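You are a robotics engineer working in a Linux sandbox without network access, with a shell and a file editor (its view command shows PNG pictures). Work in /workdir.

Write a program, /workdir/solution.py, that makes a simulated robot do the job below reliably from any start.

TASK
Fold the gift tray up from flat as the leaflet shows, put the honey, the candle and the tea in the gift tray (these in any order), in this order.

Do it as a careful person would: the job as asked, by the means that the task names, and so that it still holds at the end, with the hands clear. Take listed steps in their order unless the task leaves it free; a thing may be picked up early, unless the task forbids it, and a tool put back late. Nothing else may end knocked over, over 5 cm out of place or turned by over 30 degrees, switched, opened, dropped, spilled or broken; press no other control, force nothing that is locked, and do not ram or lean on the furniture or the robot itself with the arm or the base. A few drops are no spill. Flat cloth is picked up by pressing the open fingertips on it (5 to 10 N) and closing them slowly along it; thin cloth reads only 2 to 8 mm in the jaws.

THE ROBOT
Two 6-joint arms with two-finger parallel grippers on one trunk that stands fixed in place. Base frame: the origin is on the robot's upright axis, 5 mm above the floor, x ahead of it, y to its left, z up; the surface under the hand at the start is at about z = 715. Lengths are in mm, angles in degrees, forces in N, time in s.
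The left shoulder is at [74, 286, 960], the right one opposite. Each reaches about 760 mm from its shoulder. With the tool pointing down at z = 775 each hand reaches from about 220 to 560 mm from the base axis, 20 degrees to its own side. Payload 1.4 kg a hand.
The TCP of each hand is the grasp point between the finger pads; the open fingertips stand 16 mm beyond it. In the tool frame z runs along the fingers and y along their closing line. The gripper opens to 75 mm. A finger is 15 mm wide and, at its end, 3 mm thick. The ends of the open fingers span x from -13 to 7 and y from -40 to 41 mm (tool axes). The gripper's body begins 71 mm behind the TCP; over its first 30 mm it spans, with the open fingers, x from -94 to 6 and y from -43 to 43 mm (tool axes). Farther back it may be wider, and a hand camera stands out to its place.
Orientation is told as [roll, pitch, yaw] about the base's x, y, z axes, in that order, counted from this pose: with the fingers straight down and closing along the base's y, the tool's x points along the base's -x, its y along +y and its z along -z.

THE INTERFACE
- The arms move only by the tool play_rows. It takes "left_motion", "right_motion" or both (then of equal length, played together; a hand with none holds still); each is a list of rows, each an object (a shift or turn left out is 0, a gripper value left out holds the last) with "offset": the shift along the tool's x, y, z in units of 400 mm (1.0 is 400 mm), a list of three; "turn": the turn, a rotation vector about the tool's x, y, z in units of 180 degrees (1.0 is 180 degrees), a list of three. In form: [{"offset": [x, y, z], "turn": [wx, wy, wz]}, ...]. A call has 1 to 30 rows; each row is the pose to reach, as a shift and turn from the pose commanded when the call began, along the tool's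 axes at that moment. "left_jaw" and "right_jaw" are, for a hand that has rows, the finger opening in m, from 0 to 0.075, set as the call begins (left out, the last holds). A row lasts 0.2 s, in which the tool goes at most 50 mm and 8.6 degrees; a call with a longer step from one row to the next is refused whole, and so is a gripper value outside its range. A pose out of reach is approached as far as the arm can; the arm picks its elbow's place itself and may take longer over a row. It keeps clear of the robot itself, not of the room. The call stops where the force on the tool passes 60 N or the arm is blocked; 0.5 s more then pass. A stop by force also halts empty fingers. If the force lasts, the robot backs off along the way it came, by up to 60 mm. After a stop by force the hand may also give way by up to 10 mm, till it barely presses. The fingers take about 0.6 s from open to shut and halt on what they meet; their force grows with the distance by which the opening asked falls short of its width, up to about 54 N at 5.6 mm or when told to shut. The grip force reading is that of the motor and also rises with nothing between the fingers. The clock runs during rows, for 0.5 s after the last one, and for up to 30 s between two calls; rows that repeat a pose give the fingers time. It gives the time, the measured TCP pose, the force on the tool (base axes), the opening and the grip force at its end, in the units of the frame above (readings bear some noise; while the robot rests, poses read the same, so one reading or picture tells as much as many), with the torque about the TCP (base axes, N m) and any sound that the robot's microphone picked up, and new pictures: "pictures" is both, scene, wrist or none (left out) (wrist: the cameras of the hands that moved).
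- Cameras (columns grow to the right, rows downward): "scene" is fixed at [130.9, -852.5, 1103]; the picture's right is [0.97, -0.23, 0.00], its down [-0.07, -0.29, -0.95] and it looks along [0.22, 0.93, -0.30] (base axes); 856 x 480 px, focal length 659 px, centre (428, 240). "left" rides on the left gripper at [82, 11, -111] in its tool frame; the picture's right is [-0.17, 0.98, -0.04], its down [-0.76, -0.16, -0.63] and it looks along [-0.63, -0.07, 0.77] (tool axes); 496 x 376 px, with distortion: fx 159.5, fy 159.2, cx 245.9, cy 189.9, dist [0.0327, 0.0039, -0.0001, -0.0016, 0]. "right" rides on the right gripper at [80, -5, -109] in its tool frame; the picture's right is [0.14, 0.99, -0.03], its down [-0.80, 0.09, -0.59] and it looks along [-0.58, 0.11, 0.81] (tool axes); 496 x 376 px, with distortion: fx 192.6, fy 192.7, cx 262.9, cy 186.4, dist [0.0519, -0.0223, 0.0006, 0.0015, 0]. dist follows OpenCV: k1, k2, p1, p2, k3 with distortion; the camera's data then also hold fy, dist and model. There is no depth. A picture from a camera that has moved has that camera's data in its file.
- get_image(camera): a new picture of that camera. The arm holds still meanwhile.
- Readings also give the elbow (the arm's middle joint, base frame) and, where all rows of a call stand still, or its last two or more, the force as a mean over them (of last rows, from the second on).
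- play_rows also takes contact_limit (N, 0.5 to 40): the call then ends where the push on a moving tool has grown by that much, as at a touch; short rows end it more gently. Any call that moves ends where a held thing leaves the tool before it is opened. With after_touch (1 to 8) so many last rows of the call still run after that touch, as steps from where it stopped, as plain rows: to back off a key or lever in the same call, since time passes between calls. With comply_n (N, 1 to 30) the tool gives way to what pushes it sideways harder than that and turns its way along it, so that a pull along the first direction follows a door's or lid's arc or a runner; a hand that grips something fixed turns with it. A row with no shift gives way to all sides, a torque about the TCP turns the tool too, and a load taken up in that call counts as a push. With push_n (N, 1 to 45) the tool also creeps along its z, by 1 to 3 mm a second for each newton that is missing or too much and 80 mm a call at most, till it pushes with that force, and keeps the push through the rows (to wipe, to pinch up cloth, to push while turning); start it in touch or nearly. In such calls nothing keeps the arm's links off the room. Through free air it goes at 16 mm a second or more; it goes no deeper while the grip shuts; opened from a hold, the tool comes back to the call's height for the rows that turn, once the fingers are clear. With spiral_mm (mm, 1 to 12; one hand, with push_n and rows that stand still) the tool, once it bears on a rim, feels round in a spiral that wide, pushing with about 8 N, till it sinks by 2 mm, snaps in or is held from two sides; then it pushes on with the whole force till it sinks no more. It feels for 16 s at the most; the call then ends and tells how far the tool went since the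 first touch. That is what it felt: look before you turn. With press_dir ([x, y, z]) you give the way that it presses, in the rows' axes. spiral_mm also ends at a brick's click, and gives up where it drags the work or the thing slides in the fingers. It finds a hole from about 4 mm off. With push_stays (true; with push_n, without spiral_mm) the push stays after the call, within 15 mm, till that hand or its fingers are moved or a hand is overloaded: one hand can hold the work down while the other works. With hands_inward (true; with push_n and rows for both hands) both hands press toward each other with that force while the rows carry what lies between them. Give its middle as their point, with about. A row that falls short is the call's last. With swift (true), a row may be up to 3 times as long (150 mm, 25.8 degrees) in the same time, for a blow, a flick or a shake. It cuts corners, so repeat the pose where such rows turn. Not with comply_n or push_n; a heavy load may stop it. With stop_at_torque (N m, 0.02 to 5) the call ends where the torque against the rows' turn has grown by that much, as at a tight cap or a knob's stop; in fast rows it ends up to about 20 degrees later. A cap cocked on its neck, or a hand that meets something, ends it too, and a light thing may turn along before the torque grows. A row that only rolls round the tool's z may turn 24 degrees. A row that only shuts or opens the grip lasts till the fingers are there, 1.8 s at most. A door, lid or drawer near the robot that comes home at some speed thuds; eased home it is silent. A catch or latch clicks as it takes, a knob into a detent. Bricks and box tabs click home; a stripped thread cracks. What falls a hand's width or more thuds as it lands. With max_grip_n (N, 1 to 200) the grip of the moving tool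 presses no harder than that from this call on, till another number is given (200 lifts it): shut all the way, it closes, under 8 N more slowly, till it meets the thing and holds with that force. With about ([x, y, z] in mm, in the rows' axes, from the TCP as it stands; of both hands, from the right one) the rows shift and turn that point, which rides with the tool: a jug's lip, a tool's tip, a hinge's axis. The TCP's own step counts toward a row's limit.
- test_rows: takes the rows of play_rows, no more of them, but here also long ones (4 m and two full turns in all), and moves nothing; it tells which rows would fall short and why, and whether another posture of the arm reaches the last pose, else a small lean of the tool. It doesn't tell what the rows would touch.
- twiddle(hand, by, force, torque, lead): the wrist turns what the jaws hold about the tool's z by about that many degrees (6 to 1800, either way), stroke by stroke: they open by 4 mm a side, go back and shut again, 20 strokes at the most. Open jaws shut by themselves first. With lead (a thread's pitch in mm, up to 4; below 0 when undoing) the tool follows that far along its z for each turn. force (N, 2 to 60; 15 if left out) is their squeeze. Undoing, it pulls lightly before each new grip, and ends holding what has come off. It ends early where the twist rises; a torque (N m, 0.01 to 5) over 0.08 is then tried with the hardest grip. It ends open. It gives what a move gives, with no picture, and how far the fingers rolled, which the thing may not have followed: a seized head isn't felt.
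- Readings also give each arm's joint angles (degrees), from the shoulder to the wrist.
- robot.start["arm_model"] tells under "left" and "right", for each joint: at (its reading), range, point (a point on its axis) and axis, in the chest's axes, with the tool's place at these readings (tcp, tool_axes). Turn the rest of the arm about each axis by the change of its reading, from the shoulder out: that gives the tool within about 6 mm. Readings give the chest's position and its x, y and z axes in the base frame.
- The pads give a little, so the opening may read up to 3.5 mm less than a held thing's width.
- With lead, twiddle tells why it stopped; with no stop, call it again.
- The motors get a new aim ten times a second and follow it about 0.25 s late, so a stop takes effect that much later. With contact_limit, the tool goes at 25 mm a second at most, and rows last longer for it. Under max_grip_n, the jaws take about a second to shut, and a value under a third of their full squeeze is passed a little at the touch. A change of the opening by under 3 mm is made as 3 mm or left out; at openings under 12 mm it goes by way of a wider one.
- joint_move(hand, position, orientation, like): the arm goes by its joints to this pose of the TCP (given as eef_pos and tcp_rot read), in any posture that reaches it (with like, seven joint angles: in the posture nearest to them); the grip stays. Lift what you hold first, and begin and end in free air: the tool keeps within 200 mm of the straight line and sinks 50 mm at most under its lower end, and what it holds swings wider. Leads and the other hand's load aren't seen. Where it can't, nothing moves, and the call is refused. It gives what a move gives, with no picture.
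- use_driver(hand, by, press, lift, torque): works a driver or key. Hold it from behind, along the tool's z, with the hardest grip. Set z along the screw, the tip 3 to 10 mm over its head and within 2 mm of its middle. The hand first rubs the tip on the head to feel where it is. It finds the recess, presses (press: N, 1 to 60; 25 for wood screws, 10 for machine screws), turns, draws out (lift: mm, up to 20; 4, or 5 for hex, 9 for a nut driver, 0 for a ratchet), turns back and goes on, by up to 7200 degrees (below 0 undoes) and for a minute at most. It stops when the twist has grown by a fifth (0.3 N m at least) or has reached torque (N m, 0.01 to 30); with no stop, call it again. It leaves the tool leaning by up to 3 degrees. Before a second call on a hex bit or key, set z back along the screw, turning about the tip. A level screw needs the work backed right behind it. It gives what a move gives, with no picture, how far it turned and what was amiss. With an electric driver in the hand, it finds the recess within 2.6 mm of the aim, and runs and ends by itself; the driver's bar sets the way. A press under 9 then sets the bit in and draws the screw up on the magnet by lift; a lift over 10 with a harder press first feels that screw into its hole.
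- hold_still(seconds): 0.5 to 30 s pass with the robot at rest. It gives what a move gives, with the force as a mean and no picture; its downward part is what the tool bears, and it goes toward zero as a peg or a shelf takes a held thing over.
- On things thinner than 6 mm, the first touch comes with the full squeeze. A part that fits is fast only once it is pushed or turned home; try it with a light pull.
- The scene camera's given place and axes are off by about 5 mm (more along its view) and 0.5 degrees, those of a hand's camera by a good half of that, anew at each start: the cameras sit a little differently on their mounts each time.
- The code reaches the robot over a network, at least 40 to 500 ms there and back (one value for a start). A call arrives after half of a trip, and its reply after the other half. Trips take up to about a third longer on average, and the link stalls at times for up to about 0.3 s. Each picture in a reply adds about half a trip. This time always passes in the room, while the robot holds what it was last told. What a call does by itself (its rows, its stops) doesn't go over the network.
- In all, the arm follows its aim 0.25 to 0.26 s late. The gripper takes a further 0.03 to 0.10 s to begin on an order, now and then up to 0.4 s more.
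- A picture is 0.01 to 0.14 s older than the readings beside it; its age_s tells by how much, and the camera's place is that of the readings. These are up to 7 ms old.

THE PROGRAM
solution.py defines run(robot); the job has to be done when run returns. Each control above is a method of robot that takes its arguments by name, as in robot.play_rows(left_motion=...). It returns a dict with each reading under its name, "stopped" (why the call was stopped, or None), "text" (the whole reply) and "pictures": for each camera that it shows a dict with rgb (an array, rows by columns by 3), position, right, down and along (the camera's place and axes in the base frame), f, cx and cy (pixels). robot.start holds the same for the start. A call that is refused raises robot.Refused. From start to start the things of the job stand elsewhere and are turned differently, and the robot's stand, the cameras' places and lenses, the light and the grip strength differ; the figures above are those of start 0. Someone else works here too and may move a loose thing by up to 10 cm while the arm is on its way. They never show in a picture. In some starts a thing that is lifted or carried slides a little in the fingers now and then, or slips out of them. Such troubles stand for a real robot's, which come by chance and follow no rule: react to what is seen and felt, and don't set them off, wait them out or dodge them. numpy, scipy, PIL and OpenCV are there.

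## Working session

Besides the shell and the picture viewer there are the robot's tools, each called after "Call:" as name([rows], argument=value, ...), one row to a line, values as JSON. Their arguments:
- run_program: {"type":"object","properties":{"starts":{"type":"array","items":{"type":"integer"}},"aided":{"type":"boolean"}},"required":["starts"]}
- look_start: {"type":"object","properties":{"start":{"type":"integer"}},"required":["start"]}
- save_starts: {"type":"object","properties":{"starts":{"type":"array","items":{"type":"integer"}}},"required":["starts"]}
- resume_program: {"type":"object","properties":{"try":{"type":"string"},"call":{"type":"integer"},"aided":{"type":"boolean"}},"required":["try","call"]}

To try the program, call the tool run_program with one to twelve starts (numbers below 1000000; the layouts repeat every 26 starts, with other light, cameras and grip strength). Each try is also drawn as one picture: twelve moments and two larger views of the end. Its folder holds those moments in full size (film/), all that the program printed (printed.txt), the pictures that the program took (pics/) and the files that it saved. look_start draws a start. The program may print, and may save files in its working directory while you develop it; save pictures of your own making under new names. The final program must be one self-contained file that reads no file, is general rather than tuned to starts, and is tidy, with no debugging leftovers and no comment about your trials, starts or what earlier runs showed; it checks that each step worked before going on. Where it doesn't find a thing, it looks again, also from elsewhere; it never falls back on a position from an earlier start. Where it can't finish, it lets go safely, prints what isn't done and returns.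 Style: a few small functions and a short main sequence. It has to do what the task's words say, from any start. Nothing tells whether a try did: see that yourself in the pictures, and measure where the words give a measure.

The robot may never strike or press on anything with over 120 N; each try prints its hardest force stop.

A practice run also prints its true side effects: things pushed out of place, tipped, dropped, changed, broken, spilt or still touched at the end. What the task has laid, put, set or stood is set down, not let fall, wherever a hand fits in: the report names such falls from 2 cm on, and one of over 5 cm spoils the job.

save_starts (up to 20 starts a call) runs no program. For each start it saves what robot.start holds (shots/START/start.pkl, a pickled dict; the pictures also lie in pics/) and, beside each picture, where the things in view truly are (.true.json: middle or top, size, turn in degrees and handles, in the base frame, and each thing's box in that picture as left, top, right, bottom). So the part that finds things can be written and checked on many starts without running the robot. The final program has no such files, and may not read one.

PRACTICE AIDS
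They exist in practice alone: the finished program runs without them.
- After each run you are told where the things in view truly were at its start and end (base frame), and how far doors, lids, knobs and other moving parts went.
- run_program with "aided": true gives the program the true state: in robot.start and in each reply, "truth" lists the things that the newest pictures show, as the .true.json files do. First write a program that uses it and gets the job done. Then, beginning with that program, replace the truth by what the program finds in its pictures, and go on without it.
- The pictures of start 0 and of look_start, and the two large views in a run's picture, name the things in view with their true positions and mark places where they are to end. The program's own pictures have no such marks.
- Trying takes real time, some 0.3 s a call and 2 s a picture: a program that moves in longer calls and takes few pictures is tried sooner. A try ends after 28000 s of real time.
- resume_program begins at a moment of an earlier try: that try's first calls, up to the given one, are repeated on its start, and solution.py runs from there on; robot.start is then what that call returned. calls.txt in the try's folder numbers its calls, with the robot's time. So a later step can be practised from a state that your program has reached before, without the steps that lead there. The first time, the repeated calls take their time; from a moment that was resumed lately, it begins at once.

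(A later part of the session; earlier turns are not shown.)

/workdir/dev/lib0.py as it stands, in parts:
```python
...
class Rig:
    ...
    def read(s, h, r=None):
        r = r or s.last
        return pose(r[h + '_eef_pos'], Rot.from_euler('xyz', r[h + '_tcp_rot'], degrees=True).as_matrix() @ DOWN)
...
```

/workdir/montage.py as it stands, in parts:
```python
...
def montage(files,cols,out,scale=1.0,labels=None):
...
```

```bash
cd /workdir && cat dev/flat.py dev/debug.py dev/model.py
```

```text
EDGES = [((120, 0), (120, 98)), ((118.2, 102), (115.4, 136)), ((114.3, 140), (102.8, 162)), ((100, 163.4), (76, 163.4)),
         ((63.7, 168), (61.6, 212)), ((58, 215.4), (51, 215.4)), ((19, 215.4), (0, 215.4))]
def outline(step=5):
    P = []; N = []
    for k, (a, b) in enumerate(EDGES):
        a, b = np.array(a, float), np.array(b, float); L = np.linalg.norm(b - a); n = int(np.ceil(L / step)); d = (b - a) / L
        for s in (np.arange(n) + 0.5) / n:
            for m in ([1, 1], [1, -1], [-1, 1], [-1, -1]):
                P.append([*(a + (b - a) * s) * m, 3]); N.append([*np.array([d[1], -d[0]]) * m, 0])
    return np.array(P), np.array(N)
def edges(v, T, P, N, reach):
    im = v.rgb.astype(np.float32); red = im[..., 0] - im[..., 1]
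    P = P.copy(); eye = inv(T)[:3, 3]
    P[((eye - P) * N).sum(1) > 0, 2] = 2.0
    uv = v.px(apply(T, P)); t = v.px(apply(T, P + np.cross([0, 0, 1], N))) - uv; o = v.px(apply(T, P + N)) - uv
    n = t[:, ::-1] * [1, -1]; n /= np.linalg.norm(n, axis=1)[:, None] + 1e-9; n *= np.sign((n * o).sum(1))[:, None]
    s = np.arange(-reach - 2, reach + 2.01, 0.25)
    S = uv[:, None] + n[:, None] * s[None, :, None]
    prof = map_coordinates(cv2.GaussianBlur(red, (0, 0), 0.8), [S[..., 1], S[..., 0]], order=1, cval=np.nan)
    g = np.nan_to_num(prof[:, 4:-12] - prof[:, 12:-4]); k = g.argmax(1); gm = g.max(1)
    w = np.clip(g - 0.6 * gm[:, None], 0, None) * (np.abs(np.arange(g.shape[1]) - k[:, None]) < 10)
    off = (w * s[8:-8]).sum(1) / (w.sum(1) + 1e-9)
    ok = (gm > 0.4 * np.percentile(gm, 90)) & np.isfinite(prof).all(1) & (apply(T, P)[:, 2] > 20)
    return P, uv + n * off[:, None], n, ok
def fit_flat(v, T, reaches=(30, 20, 12, 6, 3, 3)):
    P0, N = outline()
    for reach in reaches:
        P, uv, n, ok = edges(v, T, P0, N, reach)
        f = lambda x: ((v.px(apply(T @ twist(x), P[ok])) - uv[ok]) * n[ok]).sum(1)
        r = least_squares(lambda x: np.r_[f(x), x * [.02, .02, .02, .1, .1, .1]], np.zeros(6), loss='cauchy', f_scale=reach / 6)
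        T = T @ twist(r.x)
    ok[ok] = np.abs(f(np.zeros(6))) < 0.8
    return T, (P[ok], uv[ok], n[ok])
def calibrate(arm, W):
    prior = np.r_[[3] * 6, 3, 3, 3, 1, 1, 1, 2.5, 2.5, 6, .4, .4, .4]
    def f(e):
        R = [e / prior * 2]
        for v, (P, uv, n) in arm.sights:
            R.append(((v.px(apply(inv(arm.eye(v.q, e)) @ W, P)) - uv) * n).sum(1))
        return np.concatenate(R)
    r = least_squares(f, arm.error, max_nfev=20); arm.error = r.x
    return np.sqrt(np.mean(r.fun ** 2))
import pickle, copy, traceback, os
np.set_printoptions(precision=1, suppress=True, linewidth=220)
class Spy:
    """Development wrapper: counts calls, keeps the truth, snapshots the state."""
    def __init__(s, robot):
        s.robot = robot; s.start = robot.start; s.Refused = robot.Refused; s.n = 0; s.truth = {}; s.note(robot.start); s.shots = []
    def note(s, r):
        s.fresh = {t['name'].replace('gift tray ', ''): t for t in r.get('truth') or []}
        s.truth.update(s.fresh)
        for line in r.get('text', '').split('\n'):
            if not line.startswith(('time', 'left_', 'right_', 'chest', 'taken', 'left joints', 'right joints')): print('   #%d TEXT' % s.n, line)
    def __getattr__(s, name):
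        def call(**kw):
            s.n += 1; r = getattr(s.robot, name)(**kw); s.note(r)
            if r.get('pictures'): s.shots.append((s.n, {c: {k: v for k, v in p.items()} for c, p in r['pictures'].items()}, dict(s.truth), set(s.fresh)))
            return r
        return call
def true_tray(T):
    t = T['gift tray']; yaw = (t['yaw'] + 180) % 180 - 90
    return pose(np.array(t['centre']) - [0, 0, 1.5], turn([0, 0, yaw]))
def angles(spy):
    t = spy.truth['gift tray']; flip = t['yaw'] > 0
    sw = {'left': 'right', 'right': 'left', 'front': 'back', 'back': 'front'} if flip else {}
    out = {}
    for n, v in spy.fresh.items():
        if 'now' in v: out[''.join(sw.get(w, w)[0] for w in n.replace('wall ', '').split()).upper()[:3]] = v['now']
    return 'tray %s %d tilt %d ' % ([int(c) for c in t['centre']], (t['yaw'] + 180) % 180 - 90, t['tilt']) + ' '.join('%s=%d' % (k, v) for k, v in sorted(out.items()) if abs(v) > 0.5)
def show(rig, arm, tag='', W=None):
    W = rig.W if W is None else W
    p = (inv(W) @ arm.tip())[:3, 3]; g = (inv(W) @ arm.tip(arm.goal))[:3, 3]
    print('#%d' % rig.robot.n, tag, arm.name[0], p.round().astype(int), 'err', (p - g).round().astype(int), (W[:3, :3].T @ rotvec(arm.tip() @ inv(arm.tip(arm.goal)))).round().astype(int), 'F', (arm.force @ W[:3, :3]).round().astype(int), 'w', arm.width, angles(rig.robot) if rig.robot.truth else '')
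def mark(rig, name):
    spy = rig.robot; rig.robot = None
    d = {k: v for k, v in vars(rig).items() if k not in ('left', 'right', 'arms', 'robot', 'tray')}
    pickle.dump((d, [{k: v for k, v in vars(a).items() if k != 'sights'} for a in rig.arms], spy.n, spy.truth), open(name + '.pkl', 'wb'))
    rig.robot = spy; print('MARK', name, spy.n)
def restore(robot, path):
    d, arms, n, truth = pickle.load(open('/workdir/runs/' + path + '.pkl', 'rb'))
    rig = Rig.__new__(Rig); vars(rig).update(d); rig.robot = Spy(robot); rig.robot.n = n; rig.robot.truth = {**truth, **rig.robot.truth}
    rig.left, rig.right = rig.arms = [Arm.__new__(Arm) for a in arms]
    for a, v in zip(rig.arms, arms): vars(a).update(v); a.sights = []; a.note(robot.start)
    return rig
def adapt(arm, T):
    d = np.array([60, 300 * arm.side, 0]) - T[:3, 3]; d[2] = 0; d /= norm(d)
    for a in range(0, 50, 3):
        U = pose(T[:3, 3], turn(np.cross(UP, d) * a) @ T[:3, :3])
        if arm.margin(arm.joints(U)) > 5: return U
    raise RuntimeError('no reach %s' % arm.joints(T))
def begin(robot):
    rig = Rig(Spy(robot)); W = rig.W = true_tray(rig.robot.truth)
    for arm in rig.arms:
        v = View(robot.start['pictures'][arm.name]); v.q = arm.q
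        T, s = fit_flat(v, inv(v.T) @ W); arm.sights.append((v, s)); calibrate(arm, W)
    rig.swing({a: adapt(a, W @ pose((0, a.side * 160, 200), attitude(0))) for a in rig.arms})
    for p, h, lean in [((0, 150, 170), 0, (0, 0)), ((40, 110, 100), 0, (-15, 20)), ((-40, 140, 100), -60, (0, 20)), ((0, 150, 90), -90, (0, 10)), ((0, 110, 70), -30, (0, 20)), ((0, 150, 110), 40, (0, 10))]:
        rig.swing({a: adapt(a, W @ pose(np.multiply(p, (1, a.side, 1)), attitude(h * a.side, np.multiply(lean, (1, a.side))))) for a in rig.arms}, rest=2)
        for arm in rig.arms:
            v = rig.look(arm); T, s = fit_flat(v, inv(v.T) @ W)
            arm.sights.append((v, s)); rms = calibrate(arm, W)
    print('cal', rms)
    return rig
def strip(length, near, far):
    return [(0, near), (-length, far), (-length, -far), (0, -near)]
def crease(angle, distance, z=0):
    return pose(R=turn([0, 0, angle])) @ pose((-distance, 0, z))
EAR = np.array([(0, 51.8), (-38, 48.8), (-63.4, 35.5), (-63.4, 7.5), (-59, 3.5), (0, 2)])
PANELS = {"front wall": (None, crease(0, 66.5, 1.5), strip(53.5, 100, 100)),
          "back wall": (None, crease(180, 66.5, 1.5), strip(53.5, 100, 100))}
for name, side in (("left", 1), ("right", -1)):
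    PANELS[name + " front ear"] = ("front wall", crease(-90 * side, 100), (EAR * (1, -side))[::-side])
    PANELS[name + " back ear"] = ("back wall", crease(90 * side, 100), (EAR * (1, side))[::side])
    PANELS[name + " outer wall"] = (None, crease(-90 * side, 103.3, 1.5), strip(53, 67.5, 67.5))
    PANELS[name + " wall top"] = (name + " outer wall", crease(0, 53), strip(6.9, 64, 64))
    PANELS[name + " inner wall"] = (name + " wall top", crease(0, 6.9), strip(52.2, 64, 61.5))
class Tray:
    def __init__(self, T, angles=None):
        self.T, self.angles = T, dict(angles or dict.fromkeys(PANELS, 0.0))
    def hinge(self, name):
        return self.frame(PANELS[name][0]) @ PANELS[name][1]
    def frame(self, name):
        return self.T if name is None else self.hinge(name) @ pose(R=turn([0, self.angles[name], 0]))
def true_state(rig):
    T = rig.robot.truth; flip = T['gift tray']['yaw'] > 0
    sw = {'left': 'right', 'right': 'left', 'front': 'back', 'back': 'front'} if flip else {}
    rig.W = true_tray(T)
    return Tray(rig.W, {n: T.get(' '.join(sw.get(w, w) for w in n.split()), {'now': 0})['now'] for n in PANELS})
```

```bash
cd /workdir && cat dev/plan.py dev/p2.py dev/e16.py
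```

```text
FINGER = np.array([(4, -2, 2), (3, -14, 2.5), (3, -28, 3.3), (0, -42, 6), (-3, -56, 9), (-6, -70, 12),
                   (-5, -2, 2), (-15, -14, 2.5), (-26, -28, 3.3), (-36, -42, 5), (-50, -56, 6), (-70, -68, 7), (-88, -74, 7)])
PALM = np.array([(x, y, -92, 12) for x in (-85, -58, -32, -5) for y in (-31, 0, 31)]
                + [(-45, 0, z, 31) for z in (-130, -158, -186)] + [(95, 0, -132, 22), (50, 0, -118, 10)])


def fingers(width):
    x, z, r = FINGER.T
    return np.vstack([np.c_[x, side * (width / 2 + r), z, r] for side in (1, -1)])


def balls(arm, q, width):
    T, axes, points = forward(arm.side, q + arm.offset(q, arm.error))
    hand = np.vstack([fingers(width), PALM])
    hand[:, :3] = apply(T @ TIP, hand[:, :3])
    links = [(*(points[4] + arm.side * axes[4] * s), 31) for s in (40, 72)]
    links += [(*p, 38) for p in np.linspace(points[3], points[2], 6)]
    foot = pose((60, 300 * arm.side, 920))
    B = np.vstack([hand, links])
    B[:, :3] = apply(foot @ twist(arm.error[6:12]) @ inv(foot), B[:, :3])
    return B


def box(T, low, high):
    low, high = np.array(low, float), np.array(high, float)
    return inv(T @ pose((low + high) / 2)), (high - low) / 2


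def gap(B, boxes):
    best = 1e3
    for T, half in boxes:
        d = np.abs(apply(T, B[:, :3])) - half
        best = min(best, (norm(np.maximum(d, 0), axis=1) + np.minimum(d.max(1), 0) - B[:, 3]).min())
    return best


def apart(A, B):
    return (norm(A[:, None, :3] - B[:, :3], axis=2) - A[:, 3:] - B[:, 3]).min()


def panel_boxes(tray, skip=()):
    return [box(tray.frame(n), (*np.min(p[2], 0), -1.5), (*np.max(p[2], 0), 1.5)) for n, p in PANELS.items()
            if n not in skip and apply(inv(tray.T) @ tray.frame(n), np.c_[p[2], np.zeros(len(p[2]))])[:, 2].max() > 8]


SLAB = box(np.eye(4), (-200, -425, 780), (172, 425, 845))


def rate(rig, arm, path, skip=(), other=None):
    Q = [arm.joints(T) for T, w in path]
    margin = min(map(arm.margin, Q))
    if margin < 0:
        return dict(margin=margin / 8)
    B = np.vstack([balls(arm, q, w) for q, (T, w) in zip(Q, path)])
    return dict(margin=margin / 8, slab=(gap(B, [SLAB]) - 10) / 20, things=gap(B, rig.boxes) / 20, card=(gap(B, panel_boxes(rig.tray, skip)) + 3) / 8,
                table=((B[:, 2] - B[:, 3])[B[:, 3] > 4].min() - rig.tray.T[2, 3]) / 8, other=9 if other is None else (apart(B, other) - 10) / 20)


def choose(rig, options, skip=(), other=None):
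    best = None
    for cost, arm, path, data in sorted(options, key=lambda o: o[0]):
        if best and 1 - cost <= best[0]:
            break
        r = rate(rig, arm, path, skip, other)
        score = min(1, *r.values()) - cost
        if not best or score > best[0]:
            best = score, arm, data, r, cost, path
    print('   choose', best[1].name, 'cost %.2f' % best[4], ' '.join('%s %.1f' % kv for kv in best[3].items() if kv[1] < 1.5))
    if min(best[3].values()) < 0: raise RuntimeError('no way')
    return best[1], best[5], best[2]


def true_world(rig):
    rig.tray = true_state(rig); T = rig.robot.truth; rig.boxes = []
    for n in ('honey', 'candle', 'tea'):
        if n in T: h = np.array(T[n]['size']) / 2; rig.boxes.append(box(pose(T[n]['centre'], turn([0, 0, T[n]['yaw']])), -h, h))
    if 'leaflet' in T:
        t = T['leaflet']; F = pose(t['centre'], turn([0, 0, (t['yaw'] + 180) % 180 - 90]))
        rig.boxes.append(box(F @ pose(R=turn([0, 36.7, 0])), (0, -210, -150), (60, 210, 150)))
    return rig.tray
def park(rig, arm):
    if norm(arm.tip(arm.goal)[:3, 3] - (300, 300 * arm.side, 930)) > 5:
        rig.swing({arm: pose((300, 300 * arm.side, 930), attitude(0))})
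def other(rig, arm): return rig.arms[arm is rig.left]
def raised(T, h): return pose((0, 0, h)) @ T
def press(rig, arm, H, P=30, jaw=0, high=90, aside=(0, 0, 0)):
    rig.swing({arm: raised(pose(aside) @ H, high)}, jaw={arm: jaw}, max_grip_n=20)
    rig.move({arm: [raised(pose(aside) @ H, 9), raised(H, 7)]}, speed=80); rig.settle(arm); rig.move({arm: [raised(H, -2)]}, speed=25)
    rig.play({arm: [arm.goal]}, push={arm: (0, 0, -P)}, rest=2); show(rig, arm, 'press')
def lift(rig, arm, h=90):
    rig.play({arm: [arm.goal]}, rest=1); rig.move({arm: [raised(arm.tip(arm.goal), h)]}, speed=100)
def pinch(rig, name, P=35, G=14, L=53.5, top=165, rolls=(40, 34, 28), spots=(0, -30, 30, -60, 60), wait=6):
    tray = true_world(rig); t0 = tray.angles[name]; H = tray.hinge(name); last = t0 > 50
    c, s = L * np.cos(np.radians(t0)), L * np.sin(np.radians(t0))
    d = min(50, (69.5 if t0 < 12 else 72) - c)
    def width(a):
        a = np.radians(a); k = np.clip((s + d * np.sin(a)) / L, 0, 0.75)
        return min(c + d, L * np.sqrt(1 - k * k) + d * np.cos(a))
    def options():
        for arm in rig.arms:
            for y in spots:
                for h in (90, -90):
                    for tilt in (0, 10, -10, 20, -20)[:1 if t0 < 5 else 5]:
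                        for roll in rolls[last:]:
                            at = lambda a, w, z=-2, y=y, h=h, tilt=tilt: H @ pose((d, y, 1.5 + z), turn([0, a, 0])) @ pose((-w / 2, 0, abs(tilt) / 10), attitude(h, (0, tilt)))
                            yield abs(y) / 600 + abs(tilt) / 50 + (40 - roll) / 40, arm, [(at(0, 75, 70), 75), (at(0, 75), 75), (at(roll, 60), 60), (at(roll, 40 - 20 * last), 40 - 20 * last)], (at, roll, y, h, tilt)
    arm, path, (at, roll, *info) = choose(rig, options(), family(name))
    print(name, t0, 'd', round(d), roll, info)
    park(rig, other(rig, arm))
    press(rig, arm, at(-2.5, 75, 0), P, 75, 70, H[:3, 0] * (0 if t0 < 12 else min(0, 62 - c - d)))
    push = lambda w, X=0: {arm: np.r_[H[:3, :3] @ (X, 0, -P), H[:3, 1] * P * w / 2]}; a = np.radians(roll)
    shut = max(13, d * np.cos(a) + 3 - d * np.sin(a) * np.tan(np.radians(top - 90 - roll)))
    def step(a, w, X=0):
        rig.move({arm: [at(a, w)]}, push=push(w * np.cos(np.radians(a)), X), jaw={arm: w}, max_grip_n=200); show(rig, arm, '%d %d g%d' % (a, w, rig.reply[arm.name + '_gripper_force']))
    if last:
        step(4, d + 5); step(roll, d + 5, 3)
        for w in np.linspace(d + 5, shut, 4)[1:]: step(roll, w, 5)
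        rig.robot.hold_still(seconds=wait); show(rig, arm, 'held')
        step(roll, 40); step(roll - 10, 60); step(0, 70)
    else:
        if t0 < 5: rig.move({arm: [at(-2.5, 67)]}, push=push(40), jaw={arm: 67}, max_grip_n=200); show(rig, arm, 'meet')
        rig.move({arm: [at(-2.5, width(0))]}, push=push(50), jaw={arm: shut}, max_grip_n=G, rest=3); show(rig, arm, 'grip %s' % rig.reply[arm.name + '_gripper_force'])
        rig.move({arm: [at(a, width(a)) for a in np.linspace(0, roll, 6)]}, push=push(55, 3)); show(rig, arm, 'roll %s' % rig.reply[arm.name + '_gripper_force'])
        rig.robot.hold_still(seconds=1.5)
        rig.move({arm: [at(roll, 75), at(roll / 2, 75), at(0, 75)]}, push={arm: (0, 0, -15)}, jaw={arm: 75}, speed=80)
    lift(rig, arm, 100); rig.look(arm); show(rig, arm, 'off')
def leans(arm, T, angles=(0, 10, 20, 30)):
    d = np.array([60, 300 * arm.side]) - T[:2, 3]; d /= norm(d)
    return [(a, a * d) for a in angles]
def sweep(arm, path):
    return np.vstack([balls(arm, arm.joints(T), w) for T, w in path])
def hold(rig, arm, end, swept, P=25):
    tray = rig.tray
    def options():
        for x in (0, -20, 20):
            for y in (45, 65):
                T = tray.T @ pose((x, y * end, 3))
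                for a, lean in leans(arm, T, (0, 12, 24, 36)):
                    for h in range(-150, 151, 30):
                        H = pose(T[:3, 3], attitude(h, lean))
                        yield abs(x) / 400 + (y - 45) / 400 + a / 120, arm, [(raised(H, 80), 0), (raised(H, 35), 0), (H, 0)], (x, y, a, h)
    _, path, info = choose(rig, options(), other=swept); print('hold', info)
    press(rig, arm, path[-1][0], P)
def ear(rig, name, top=156, r=48):
    tray = true_world(rig); t0 = tray.angles[name]; H = tray.hinge(name); up = np.sign(PANELS[name][2][0][1]); end = 1 if 'left' in name else -1
    arm = rig.arms[end < 0]; low = fingers(0)[fingers(0)[:, 2] > -30]
    def bulge(t, R): return (low[:, :3] @ R.T @ H[:3, :3] @ turn([0, t, 0])[:, 2] + low[:, 3]).max()
    def at(t, R, out=0):
        return pose(apply(H @ pose(R=turn([0, t, 0])), (-r, np.interp(t, (0, 65, 90, 150), (12, 26, 24, 14)) * up, -1.5 - out - bulge(t, R))), R)
    def options():
        for a, lean in leans(arm, H):
            for h in range(-150, 151, 15):
                for b in (0, 12):
                    R = attitude(h, lean); S = attitude(h, lean + b * H[:2, 2])
                    path = [raised(at(t0, R, 10), 60), at(t0, R, 10)] + [at(t0 + (top - t0) * s, attitude(h, lean + s * b * H[:2, 2])) for s in np.linspace(0, 1, 9)] + [at(115, S), at(80, S), raised(at(80, S), 90)]
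                    yield a / 100 + (bulge(t0, R) + bulge(90, R) + 2 * bulge(top, S)) / 150 - b / 200, arm, [(T, 0) for T in path], (a, h, b)
    o = other(rig, arm)
    _, path, info = choose(rig, options(), [name]); print(name, t0, info)
    if not o.push.any() or apart(sweep(arm, path), balls(o, o.goal, 0)) < 15:
        park(rig, arm)
        if o.push.any(): lift(rig, o)
        hold(rig, o, -end, sweep(arm, path))
    path = [T for T, w in path]
    rig.swing({arm: path[0]}, jaw={arm: 0}, max_grip_n=20)
    rig.move({arm: path[1:7]}); show(rig, arm, 'half')
    rig.move({arm: path[7:-3]}, rest=10); show(rig, arm, 'top')
    rig.move({arm: path[-3:-1]}); show(rig, arm, 'back')
    rig.move({arm: path[-1:]}); rig.look(arm); show(rig, arm, 'off')
def flatten(rig, name, top=162, r=37, wait=5):
    tray = true_world(rig); t0 = tray.angles[name]; a0 = np.clip(t0 - 85, -20, 0)
    def options():
        for arm in rig.arms:
            for y in (0, -30, 30, -60, 60):
                for h in (90, -90):
                    for tilt in (0, 10, -10, 20, -20):
                        for roll in (42, 36):
                            def at(t, a, w, r=r, y=y, h=h, tilt=tilt):
                                return tray.hinge(name) @ pose(turn([0, t, 0]) @ (-r, y, -1.5), turn([0, a, 0])) @ pose((w / 2, 0, 0), attitude(h, (0, tilt)))
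                            path = [(at(t0, a0, 3, 110), 50), (at(t0, a0, 3), 50), ]
                            yield abs(y) / 600 + abs(tilt) / 70 + (42 - roll) / 30, arm, path, (at, roll, y, h, tilt)
    arm, path, (at, roll, *info) = choose(rig, options(), [n for n in PANELS if name.split()[0] in n])
    print('flatten', name, t0, roll, info); park(rig, other(rig, arm))
    rig.swing({arm: path[0][0]}, jaw={arm: 50}, max_grip_n=25)
    rig.move({arm: [at(t0, a0, 3)]}); rig.settle(arm)
    rig.play({arm: [arm.goal]}, jaw={arm: 0}, rest=3); show(rig, arm, 'grip')
    rig.move({arm: [at(96, 6, 3)]}, push={arm: (0, 0, -4)}, rest=10); show(rig, arm, 'roll')
    rig.play({arm: [arm.goal]}, jaw={arm: 40}, rest=2)
    lift(rig, arm); rig.look(arm); show(rig, arm, 'off')
def family(name):
    return [name] + [m for n in PANELS if PANELS[n][0] == name for m in family(n)]
def roll_over(rig, side):
    tray = true_world(rig); name = side + ' outer wall'; H = tray.hinge(name); end = 1 if side == 'left' else -1; arm = rig.arms[end < 0]
    ex, _, ez = apply(inv(H) @ tray.frame(side + ' inner wall'), (-52.2, 0, -1.5)); print('edge', ex, ez)
    def options():
        for h in (90, -90):
            for tilt in (0, 10, -10, 20, -20):
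                for b in (42, 35, 28):
                    keys = [(ex - 15, 60, -b, 0), (ex - 15, 4, -b, 0), (ex + 9, 4, -b, 0), (-86, 20, -b, 0), (-66, 43, -30, 0), (-38, 62, -22, 0), (-2, 67, -18, 0),
                            (20, 66, -15, 0), (40, 62, -12, 65), (40, 45, -12, 65), (38, 22, 0, 45), (25, 15, 0, 28), (8.5, 12, 0, 10), (18, 110, 0, 30)]
                    path = [(H @ pose((x, 0, z), turn([0, a, 0])) @ pose((-w / 2, 0, 0), attitude(h, (0, tilt))), w) for x, z, a, w in keys]
                    yield abs(tilt) / 70 + (42 - b) / 40, arm, path, (h, tilt, b)
    _, path, info = choose(rig, options(), [n for n in PANELS if side in n]); print(info)
    o = other(rig, arm)
    if not o.push.any(): park(rig, arm); hold(rig, o, -end, sweep(arm, path))
    mark(rig, 'held')
    rig.swing({arm: path[0][0]}, jaw={arm: 0}, max_grip_n=25)
    for k, (T, w) in enumerate(path[1:-1]):
        rig.move({arm: [T]}, jaw={arm: w if w != 10 else 0}, rest=1 if w != 10 else 4)
        if k == 0: rig.settle(arm)
        show(rig, arm, str(k + 1))
        if k in (5, 8, 10, 12): rig.robot.get_image(camera='scene'); rig.look(arm); mark(rig, 'k%d' % k)
    rig.play({arm: [arm.goal]}, jaw={arm: 30}, rest=2); rig.move({arm: [path[-1][0]]}); rig.look(arm); show(rig, arm, 'off')

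def nudge(rig, side, b, w, top, F=9):
    tray = true_world(rig); H = tray.hinge(side + ' wall top'); arm = rig.arms[side == 'right']
    at = lambda t, r=59, z=0: H @ pose(turn([0, t, 0]) @ (-r, 0, z), turn([0, -b, 0])) @ pose((w / 2 if w else -2.5, 0, 0), attitude(90))
    rig.move({arm: [at(0, 66, 30), at(0, 65, 6)]}, jaw={arm: w}); rig.settle(arm)
    rig.move({arm: [at(0, 65, -2)]}, push={arm: (0, 0, -3)}, speed=25); show(rig, arm, 'down')
    rig.move({arm: [at(0, 59, -2)]}, push={arm: H[:3, :3] @ (F + 3, 0, -2)}, rest=2); show(rig, arm, 'in')
    for t in range(12, top + 1, 12):
        rig.move({arm: [at(t)]}, push={arm: H[:3, :3] @ turn([0, t, 0]) @ (F, 0, 1.3)}); show(rig, arm, 'up%d' % t)
    rig.move({arm: [at(t, 72), at(t / 2, 80)]})
def run(robot):
    rig = restore(robot, '030_start9/k10'); L, R = rig.arms; W = rig.W; arm = L
    H = true_world(rig).hinge('left outer wall')
    at = lambda x, z, a, w: H @ pose((x, 0, z), turn([0, a, 0])) @ pose((-w / 2, 0, 0), attitude(90))
    for x, z, a, w, jaw in ((27, 12, 16, 39, 39), (23, 13, 16, 34, 0), (18, 14, 8, 25, 0), (10, 15, 0, 12, 0), (9, 15, -8, 12, 0), (9, 15, -14, 12, 0), (9, 15, 0, 10, 0), (9, 13, 8, 15, 0), (9, 13, 14, 20, 0), (9, 13, 0, 10, 0)):
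        rig.move({arm: [at(x, z, a, w)]}, jaw={arm: jaw}, max_grip_n=25, rest=2); show(rig, arm, '%d g%d' % (a, rig.reply['left_gripper_force']))
    rig.robot.get_image(camera='scene'); rig.look(arm)
    mark(rig, 'pinched')
    rig.play({arm: [arm.goal]}, jaw={arm: 35}, rest=2); rig.move({arm: [at(9, 120, 0, 10)]}); rig.look(arm); show(rig, arm, 'off')
    mark(rig, 'end')
```

```bash
cd /workdir && cat env.py montage.py tr.py b4.py b5.py; ls shots/0 shots/0/pics; cat shots/0/pics/*left.true.json | head -150; ls runs
```

```text
for f in ['dev/core.py','dev/flat.py','dev/debug.py']: exec(open(f).read())
from montage import montage
def rot(a,d): return turn(np.eye(3)['xyz'.index(a)]*d)
exec(open('tr.py').read())
def shot(i): return pickle.load(open(f'shots/{i}/start.pkl','rb'))
import json, glob
def loadview(f):
    d=json.load(open(f[:-4]+'.json')); d['rgb']=cv2.imread(f)[...,::-1].copy(); return View(d)
import sys,cv2,numpy as np
def montage(files,cols,out,scale=1.0,labels=None):
    ims=[cv2.imread(f) if isinstance(f,str) else f for f in files]
    ims=[cv2.resize(i,None,fx=scale,fy=scale,interpolation=cv2.INTER_AREA if scale<1 else cv2.INTER_CUBIC) for i in ims]
    h=max(i.shape[0] for i in ims);w=max(i.shape[1] for i in ims)
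    rows=(len(ims)+cols-1)//cols
    M=np.zeros((rows*h,cols*w,3),np.uint8)
    for k,i in enumerate(ims):
        r,c=divmod(k,cols)
        M[r*h:r*h+i.shape[0],c*w:c*w+i.shape[1]]=i
        if labels: cv2.putText(M,str(labels[k]),(c*w+5,r*h+18),0,0.6,(0,255,0),2)
    cv2.imwrite(out,M)
import json
def truth(i):
    T={}
    for c in ['scene','left','right']:
        for t in json.load(open(f'shots/{i}/pics/000_{c}.true.json'))['things']: T[t['name'].replace('gift tray ','')]=t
    return T
def traypose(T):
    t=T['gift tray']; yaw=(t['yaw']+180)%180-90
    u=np.zeros(3)
    for n in ['inner wall','wall top','outer wall','front ear','back ear']:
        if 'left '+n in T and 'right '+n in T and abs(T['left '+n]['now'])<1:
            for k in ('centre','pivot'): u+=np.array(T['left '+n][k])-T['right '+n][k]
    if u.any():
        y=(np.degrees(np.arctan2(u[1],u[0])))%180-90
        if abs(y-yaw)<0.8: yaw=y
    return pose(np.array(t['centre'])-[0,0,1.5],rot('z',yaw))
exec(open('env.py').read())
Q=[(120,0),(120,100),(118.3,100),(115.3,138),(102,163.4),(64,163.4),(61.5,215.4),(0,215.4)]
Q=np.array(Q,float); O=np.vstack([Q,Q[::-1]*[-1,1],Q*[-1,-1],Q[::-1]*[1,-1]])
ims=[]
for i in range(26):
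    T=truth(i); W=traypose(T); k=0.27
    im=np.full((int(900*k),int(1200*k),3),255,np.uint8)
    px=lambda P:np.int32((np.array([600,900])-np.array(P)[...,1::-1])*k)
    cv2.fillPoly(im,[px(np.array([(0,-425),(172,-425),(172,425),(0,425)]))],(200,200,200))
    cv2.fillPoly(im,[px(apply(W,np.c_[O,O[:,0]*0]))],(90,90,255))
    for s in (1,-1): cv2.circle(im,tuple(px((60,300*s)).tolist()),int(500*k),(220,200,200),1)
    for n,c in (('honey',(0,140,255)),('candle',(0,200,200)),('tea',(0,160,0)),('leaflet',(0,0,0))):
        if n not in T: continue
        t=T[n]; B=pose(t['centre'],rot('z',t['yaw'])); a,b=np.array(t['size'][:2])/2
        if n in('honey','candle'): cv2.circle(im,tuple(px(t['centre']).tolist()),int(a*k),c,-1)
        else: cv2.polylines(im,[px(apply(B,[(a,b,0),(-a,b,0),(-a,-b,0),(a,-b,0)]))],True,c,2)
    cv2.rectangle(im,(0,0),im.shape[1::-1],(0,0,0),1); ims.append(im)
montage(ims,6,'m1.png',labels=list(range(26)))
print(set(n for i in range(26) for n in truth(i)))
exec(open('env.py').read())
for i in range(26):
    T=truth(i); W=traypose(T)
    s='%2d tray %4d %4d %3d z%d'%(i,W[0,3],W[1,3],rotvec(W)[2],W[2,3])
    for n in ('honey','candle','tea','leaflet'):
        if n in T: p=apply(inv(W),T[n]['centre']); s+=' %s(%d,%d)'%(n[0],p[0],p[1])
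    if 'leaflet' in T: s+=' lyaw %d'%((T['leaflet']['yaw']+180)%180-90)
    print(s)
shots/0:
pics
start.pkl

shots/0/pics:
000_left.json
000_left.png
000_left.true.json
000_right.json
000_right.png
000_right.true.json
000_scene.json
000_scene.png
000_scene.true.json
{"time_s": 0.0, "things": [{"name": "gift tray", "centre": [276.0, -35.0, 717.0], "size": [206.0, 133.0, 3.0], "yaw": -84.0, "tilt": 0, "foot_top_z": [715.0, 718.0], "box": [124, 68, 251, 169]}, {"name": "honey", "centre": [377.0, 306.0, 744.0], "size": [46.0, 46.0, 59.0], "yaw": 10.0, "tilt": 0, "foot_top_z": [715.0, 774.0], "box": [343, 127, 383, 159]}, {"name": "gift tray inside", "top": [280.0, -34.0, 718.0], "size": [162.0, 106.0], "yaw": -84.0}, {"name": "candle", "centre": [443.0, -270.0, 750.0], "size": [42.0, 42.0, 70.0], "yaw": 9.0, "tilt": 0, "foot_top_z": [715.0, 785.0], "box": [116, 199, 147, 229]}, {"name": "tea", "centre": [383.0, -327.0, 751.0], "size": [54.0, 39.0, 72.0], "yaw": 41.0, "tilt": 0, "foot_top_z": [715.0, 787.0], "box": [66, 183, 117, 221]}, {"name": "gift tray right inner wall", "centre": [295.0, -223.0, 717.0], "handles": [[297.0, -241.0, 717.0]], "moves": "turns", "axis": [-0.99, -0.1, 0.0], "pivot": [293.0, -197.0, 717.0], "now": 0.0, "shut_open": [90.0, 0.0], "box": [79, 122, 147, 180]}, {"name": "gift tray right wall top", "centre": [292.0, -194.0, 717.0], "moves": "turns", "axis": [-0.99, -0.1, 0.0], "pivot": [292.0, -190.0, 717.0], "now": 0.0, "shut_open": [90.0, 0.0], "box": [100, 121, 149, 174]}, {"name": "gift tray left outer wall", "centre": [263.0, 95.0, 717.0], "moves": "turns", "axis": [0.99, 0.1, 0.0], "pivot": [266.0, 68.0, 717.0], "now": 0.0, "shut_open": [90.0, 0.0], "box": [228, 57, 275, 143]}, {"name": "gift tray left wall top", "centre": [260.0, 124.0, 717.0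], "moves": "turns", "axis": [0.99, 0.1, 0.0], "pivot": [261.0, 121.0, 717.0], "now": 0.0, "shut_open": [90.0, 0.0], "box": [259, 59, 277, 133]}, {"name": "gift tray right outer wall", "centre": [289.0, -164.0, 717.0], "moves": "turns", "axis": [-0.99, -0.1, 0.0], "pivot": [287.0, -138.0, 717.0], "now": 0.0, "shut_open": [90.0, 0.0], "box": [100, 110, 169, 175]}, {"name": "gift tray left inner wall", "centre": [257.0, 154.0, 717.0], "handles": [[256.0, 172.0, 717.0]], "moves": "turns", "axis": [0.99, 0.1, 0.0], "pivot": [260.0, 128.0, 717.0], "now": 0.0, "shut_open": [90.0, 0.0], "box": [262, 48, 302, 133]}, {"name": "gift tray left front ear", "centre": [172.0, 85.0, 717.0], "handles": [[174.0, 110.0, 717.0]], "moves": "turns", "axis": [0.99, 0.1, 0.0], "pivot": [173.0, 55.0, 717.0], "now": 0.0, "shut_open": [90.0, 0.0], "box": [215, 25, 261, 70]}, {"name": "gift tray left back ear", "centre": [355.0, 103.0, 717.0], "handles": [[348.0, 128.0, 717.0]], "moves": "turns", "axis": [0.99, 0.1, 0.0], "pivot": [360.0, 74.0, 717.0], "now": 0.0, "shut_open": [90.0, 0.0], "box": [250, 136, 279, 162]}, {"name": "gift tray right back ear", "centre": [381.0, -154.0, 717.0], "handles": [[379.0, -180.0, 717.0]], "moves": "turns", "axis": [-0.99, -0.1, 0.0], "pivot": [380.0, -125.0, 717.0], "now": 0.0, "shut_open": [90.0, 0.0], "box": [149, 170, 182, 188]}, {"name": "gift tray right front ear", "centre": [198.0, -173.0, 717.0], "handles": [[205.0, -197.0, 717.0]], "moves": "turns", "axis": [-0.99, -0.1, 0.0], "pivot": [193.0, -144.0, 717.0], "now": 0.0, "shut_open": [90.0, 0.0], "box": [80, 76, 126, 119]}, {"name": "gift tray front wall", "centre": [184.0, -44.0, 717.0], "moves": "turns", "axis": [-0.1, 0.99, 0.0], "pivot": [210.0, -41.0, 717.0], "now": 0.0, "shut_open": [90.0, 0.0], "box":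 [99, 31, 227, 112]}]}003_start2
004_start11
004_start2
005_start7
006_start2
007_start25
008_start25
009_start25
010_start25
011_start25
012_start25
013_start25
014_start25
015_start25
016_start25
017_start25
018_start25
019_start25
020_start25
021_start25
022_start25
023_start9
024_start9
025_start9
026_start9
027_start9
028_start9
029_start9
030_start9
031_start9
032_start9
```

View /workdir/start0/pics/000_scene.png

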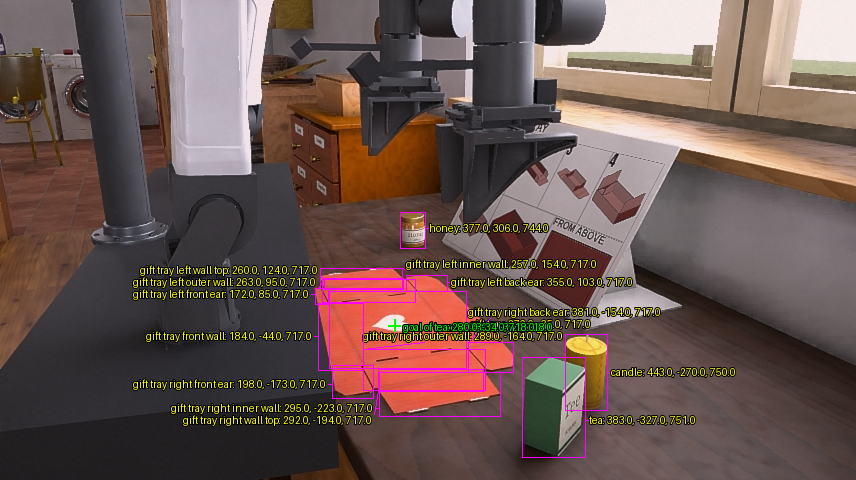

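```bash
cd /workdir && python3 b4.py && python3 b5.py && cat > c1.py <<'E'
exec(open('env.py').read())
ims=[f'shots/{i}/pics/000_left.png' for i in range(26)]
montage(ims[:24],6,'m2.png',0.62,labels=list(range(26)))
E
python3 c1.py
```

```text
{'front wall', 'right wall top', 'right back ear', 'candle', 'right front ear', 'honey', 'left wall top', 'back wall', 'left outer wall', 'right outer wall', 'tea', 'gift tray', 'right inner wall', 'left inner wall', 'left front ear', 'inside', 'left back ear', 'leaflet'}
 0 tray  276  -35   5 z715 h(134,329) c(142,-250) t(77,-301)
 1 tray  331    6 -36 z726 h(6,337) c(108,-363) t(301,-224)
 2 tray  343  -14  -1 z726 h(93,301) c(171,-294) t(-13,-289)
 3 tray  402   82   0 z721 h(-100,295) c(-140,-320) t(59,-265)
 4 tray  386  106 -13 z718 h(51,310) c(121,-363) t(12,-402)
 5 tray  424   81  -8 z728 h(-200,249) c(159,-257) t(195,-140) l(222,173) lyaw 6
 6 tray  446   70   0 z718 h(-26,335) c(111,-231) t(-37,-317)
 7 tray  457   69   5 z726 h(2,393) c(125,-171) t(37,-323) l(250,50) lyaw 14
 8 tray  349   48  15 z728 h(-41,374) c(21,-266) t(-138,-295) l(246,161) lyaw 27
 9 tray  353   17  -8 z716 h(-82,322) c(79,-291) t(176,-231)
10 tray  332  169  28 z717 h(143,188) c(44,-257) t(-36,-370) l(286,-43) lyaw 15
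11 tray  396  -99  -6 z724 h(97,223) c(-128,-213) t(-27,-305)
12 tray  411   -2  23 z710 h(269,341) c(-12,-355) t(-114,-184)
13 tray  333 -120 -14 z721 h(-11,361) c(204,-106) t(188,-234)
14 tray  387 -151  -4 z725 h(26,339) c(165,-188) t(-98,-231)
15 tray  394   14 -36 z710 h(-99,290) c(195,-284) t(179,-187)
16 tray  337 -103   5 z726 h(76,359) c(18,-271) t(48,-347)
17 tray  377  188  36 z722 h(32,304) c(9,-356) t(-83,-313) l(211,-104) lyaw 27
18 tray  455 -126 -32 z720 h(-164,79) c(106,-364) t(52,-300)
19 tray  295   69  35 z713 h(114,420) c(3,-247) t(-83,-280) l(333,104) lyaw 42
20 tray  374 -103  -9 z717 h(193,325) c(77,-261) t(159,-252)
21 tray  351  -26  50 z724 h(323,178) c(-231,-232) t(4,-356)
22 tray  429  -24  45 z716 h(211,310) c(1,-295) t(-143,-270) l(241,-134) lyaw 9
23 tray  418 -181  40 z726 h(238,96) c(-250,-67) t(-149,-232)
24 tray  474  -68   5 z729 h(-82,310) c(235,-236) t(-120,-240)
25 tray  416  -82  -6 z715 h(72,457) c(214,-317) t(-116,-291)
```

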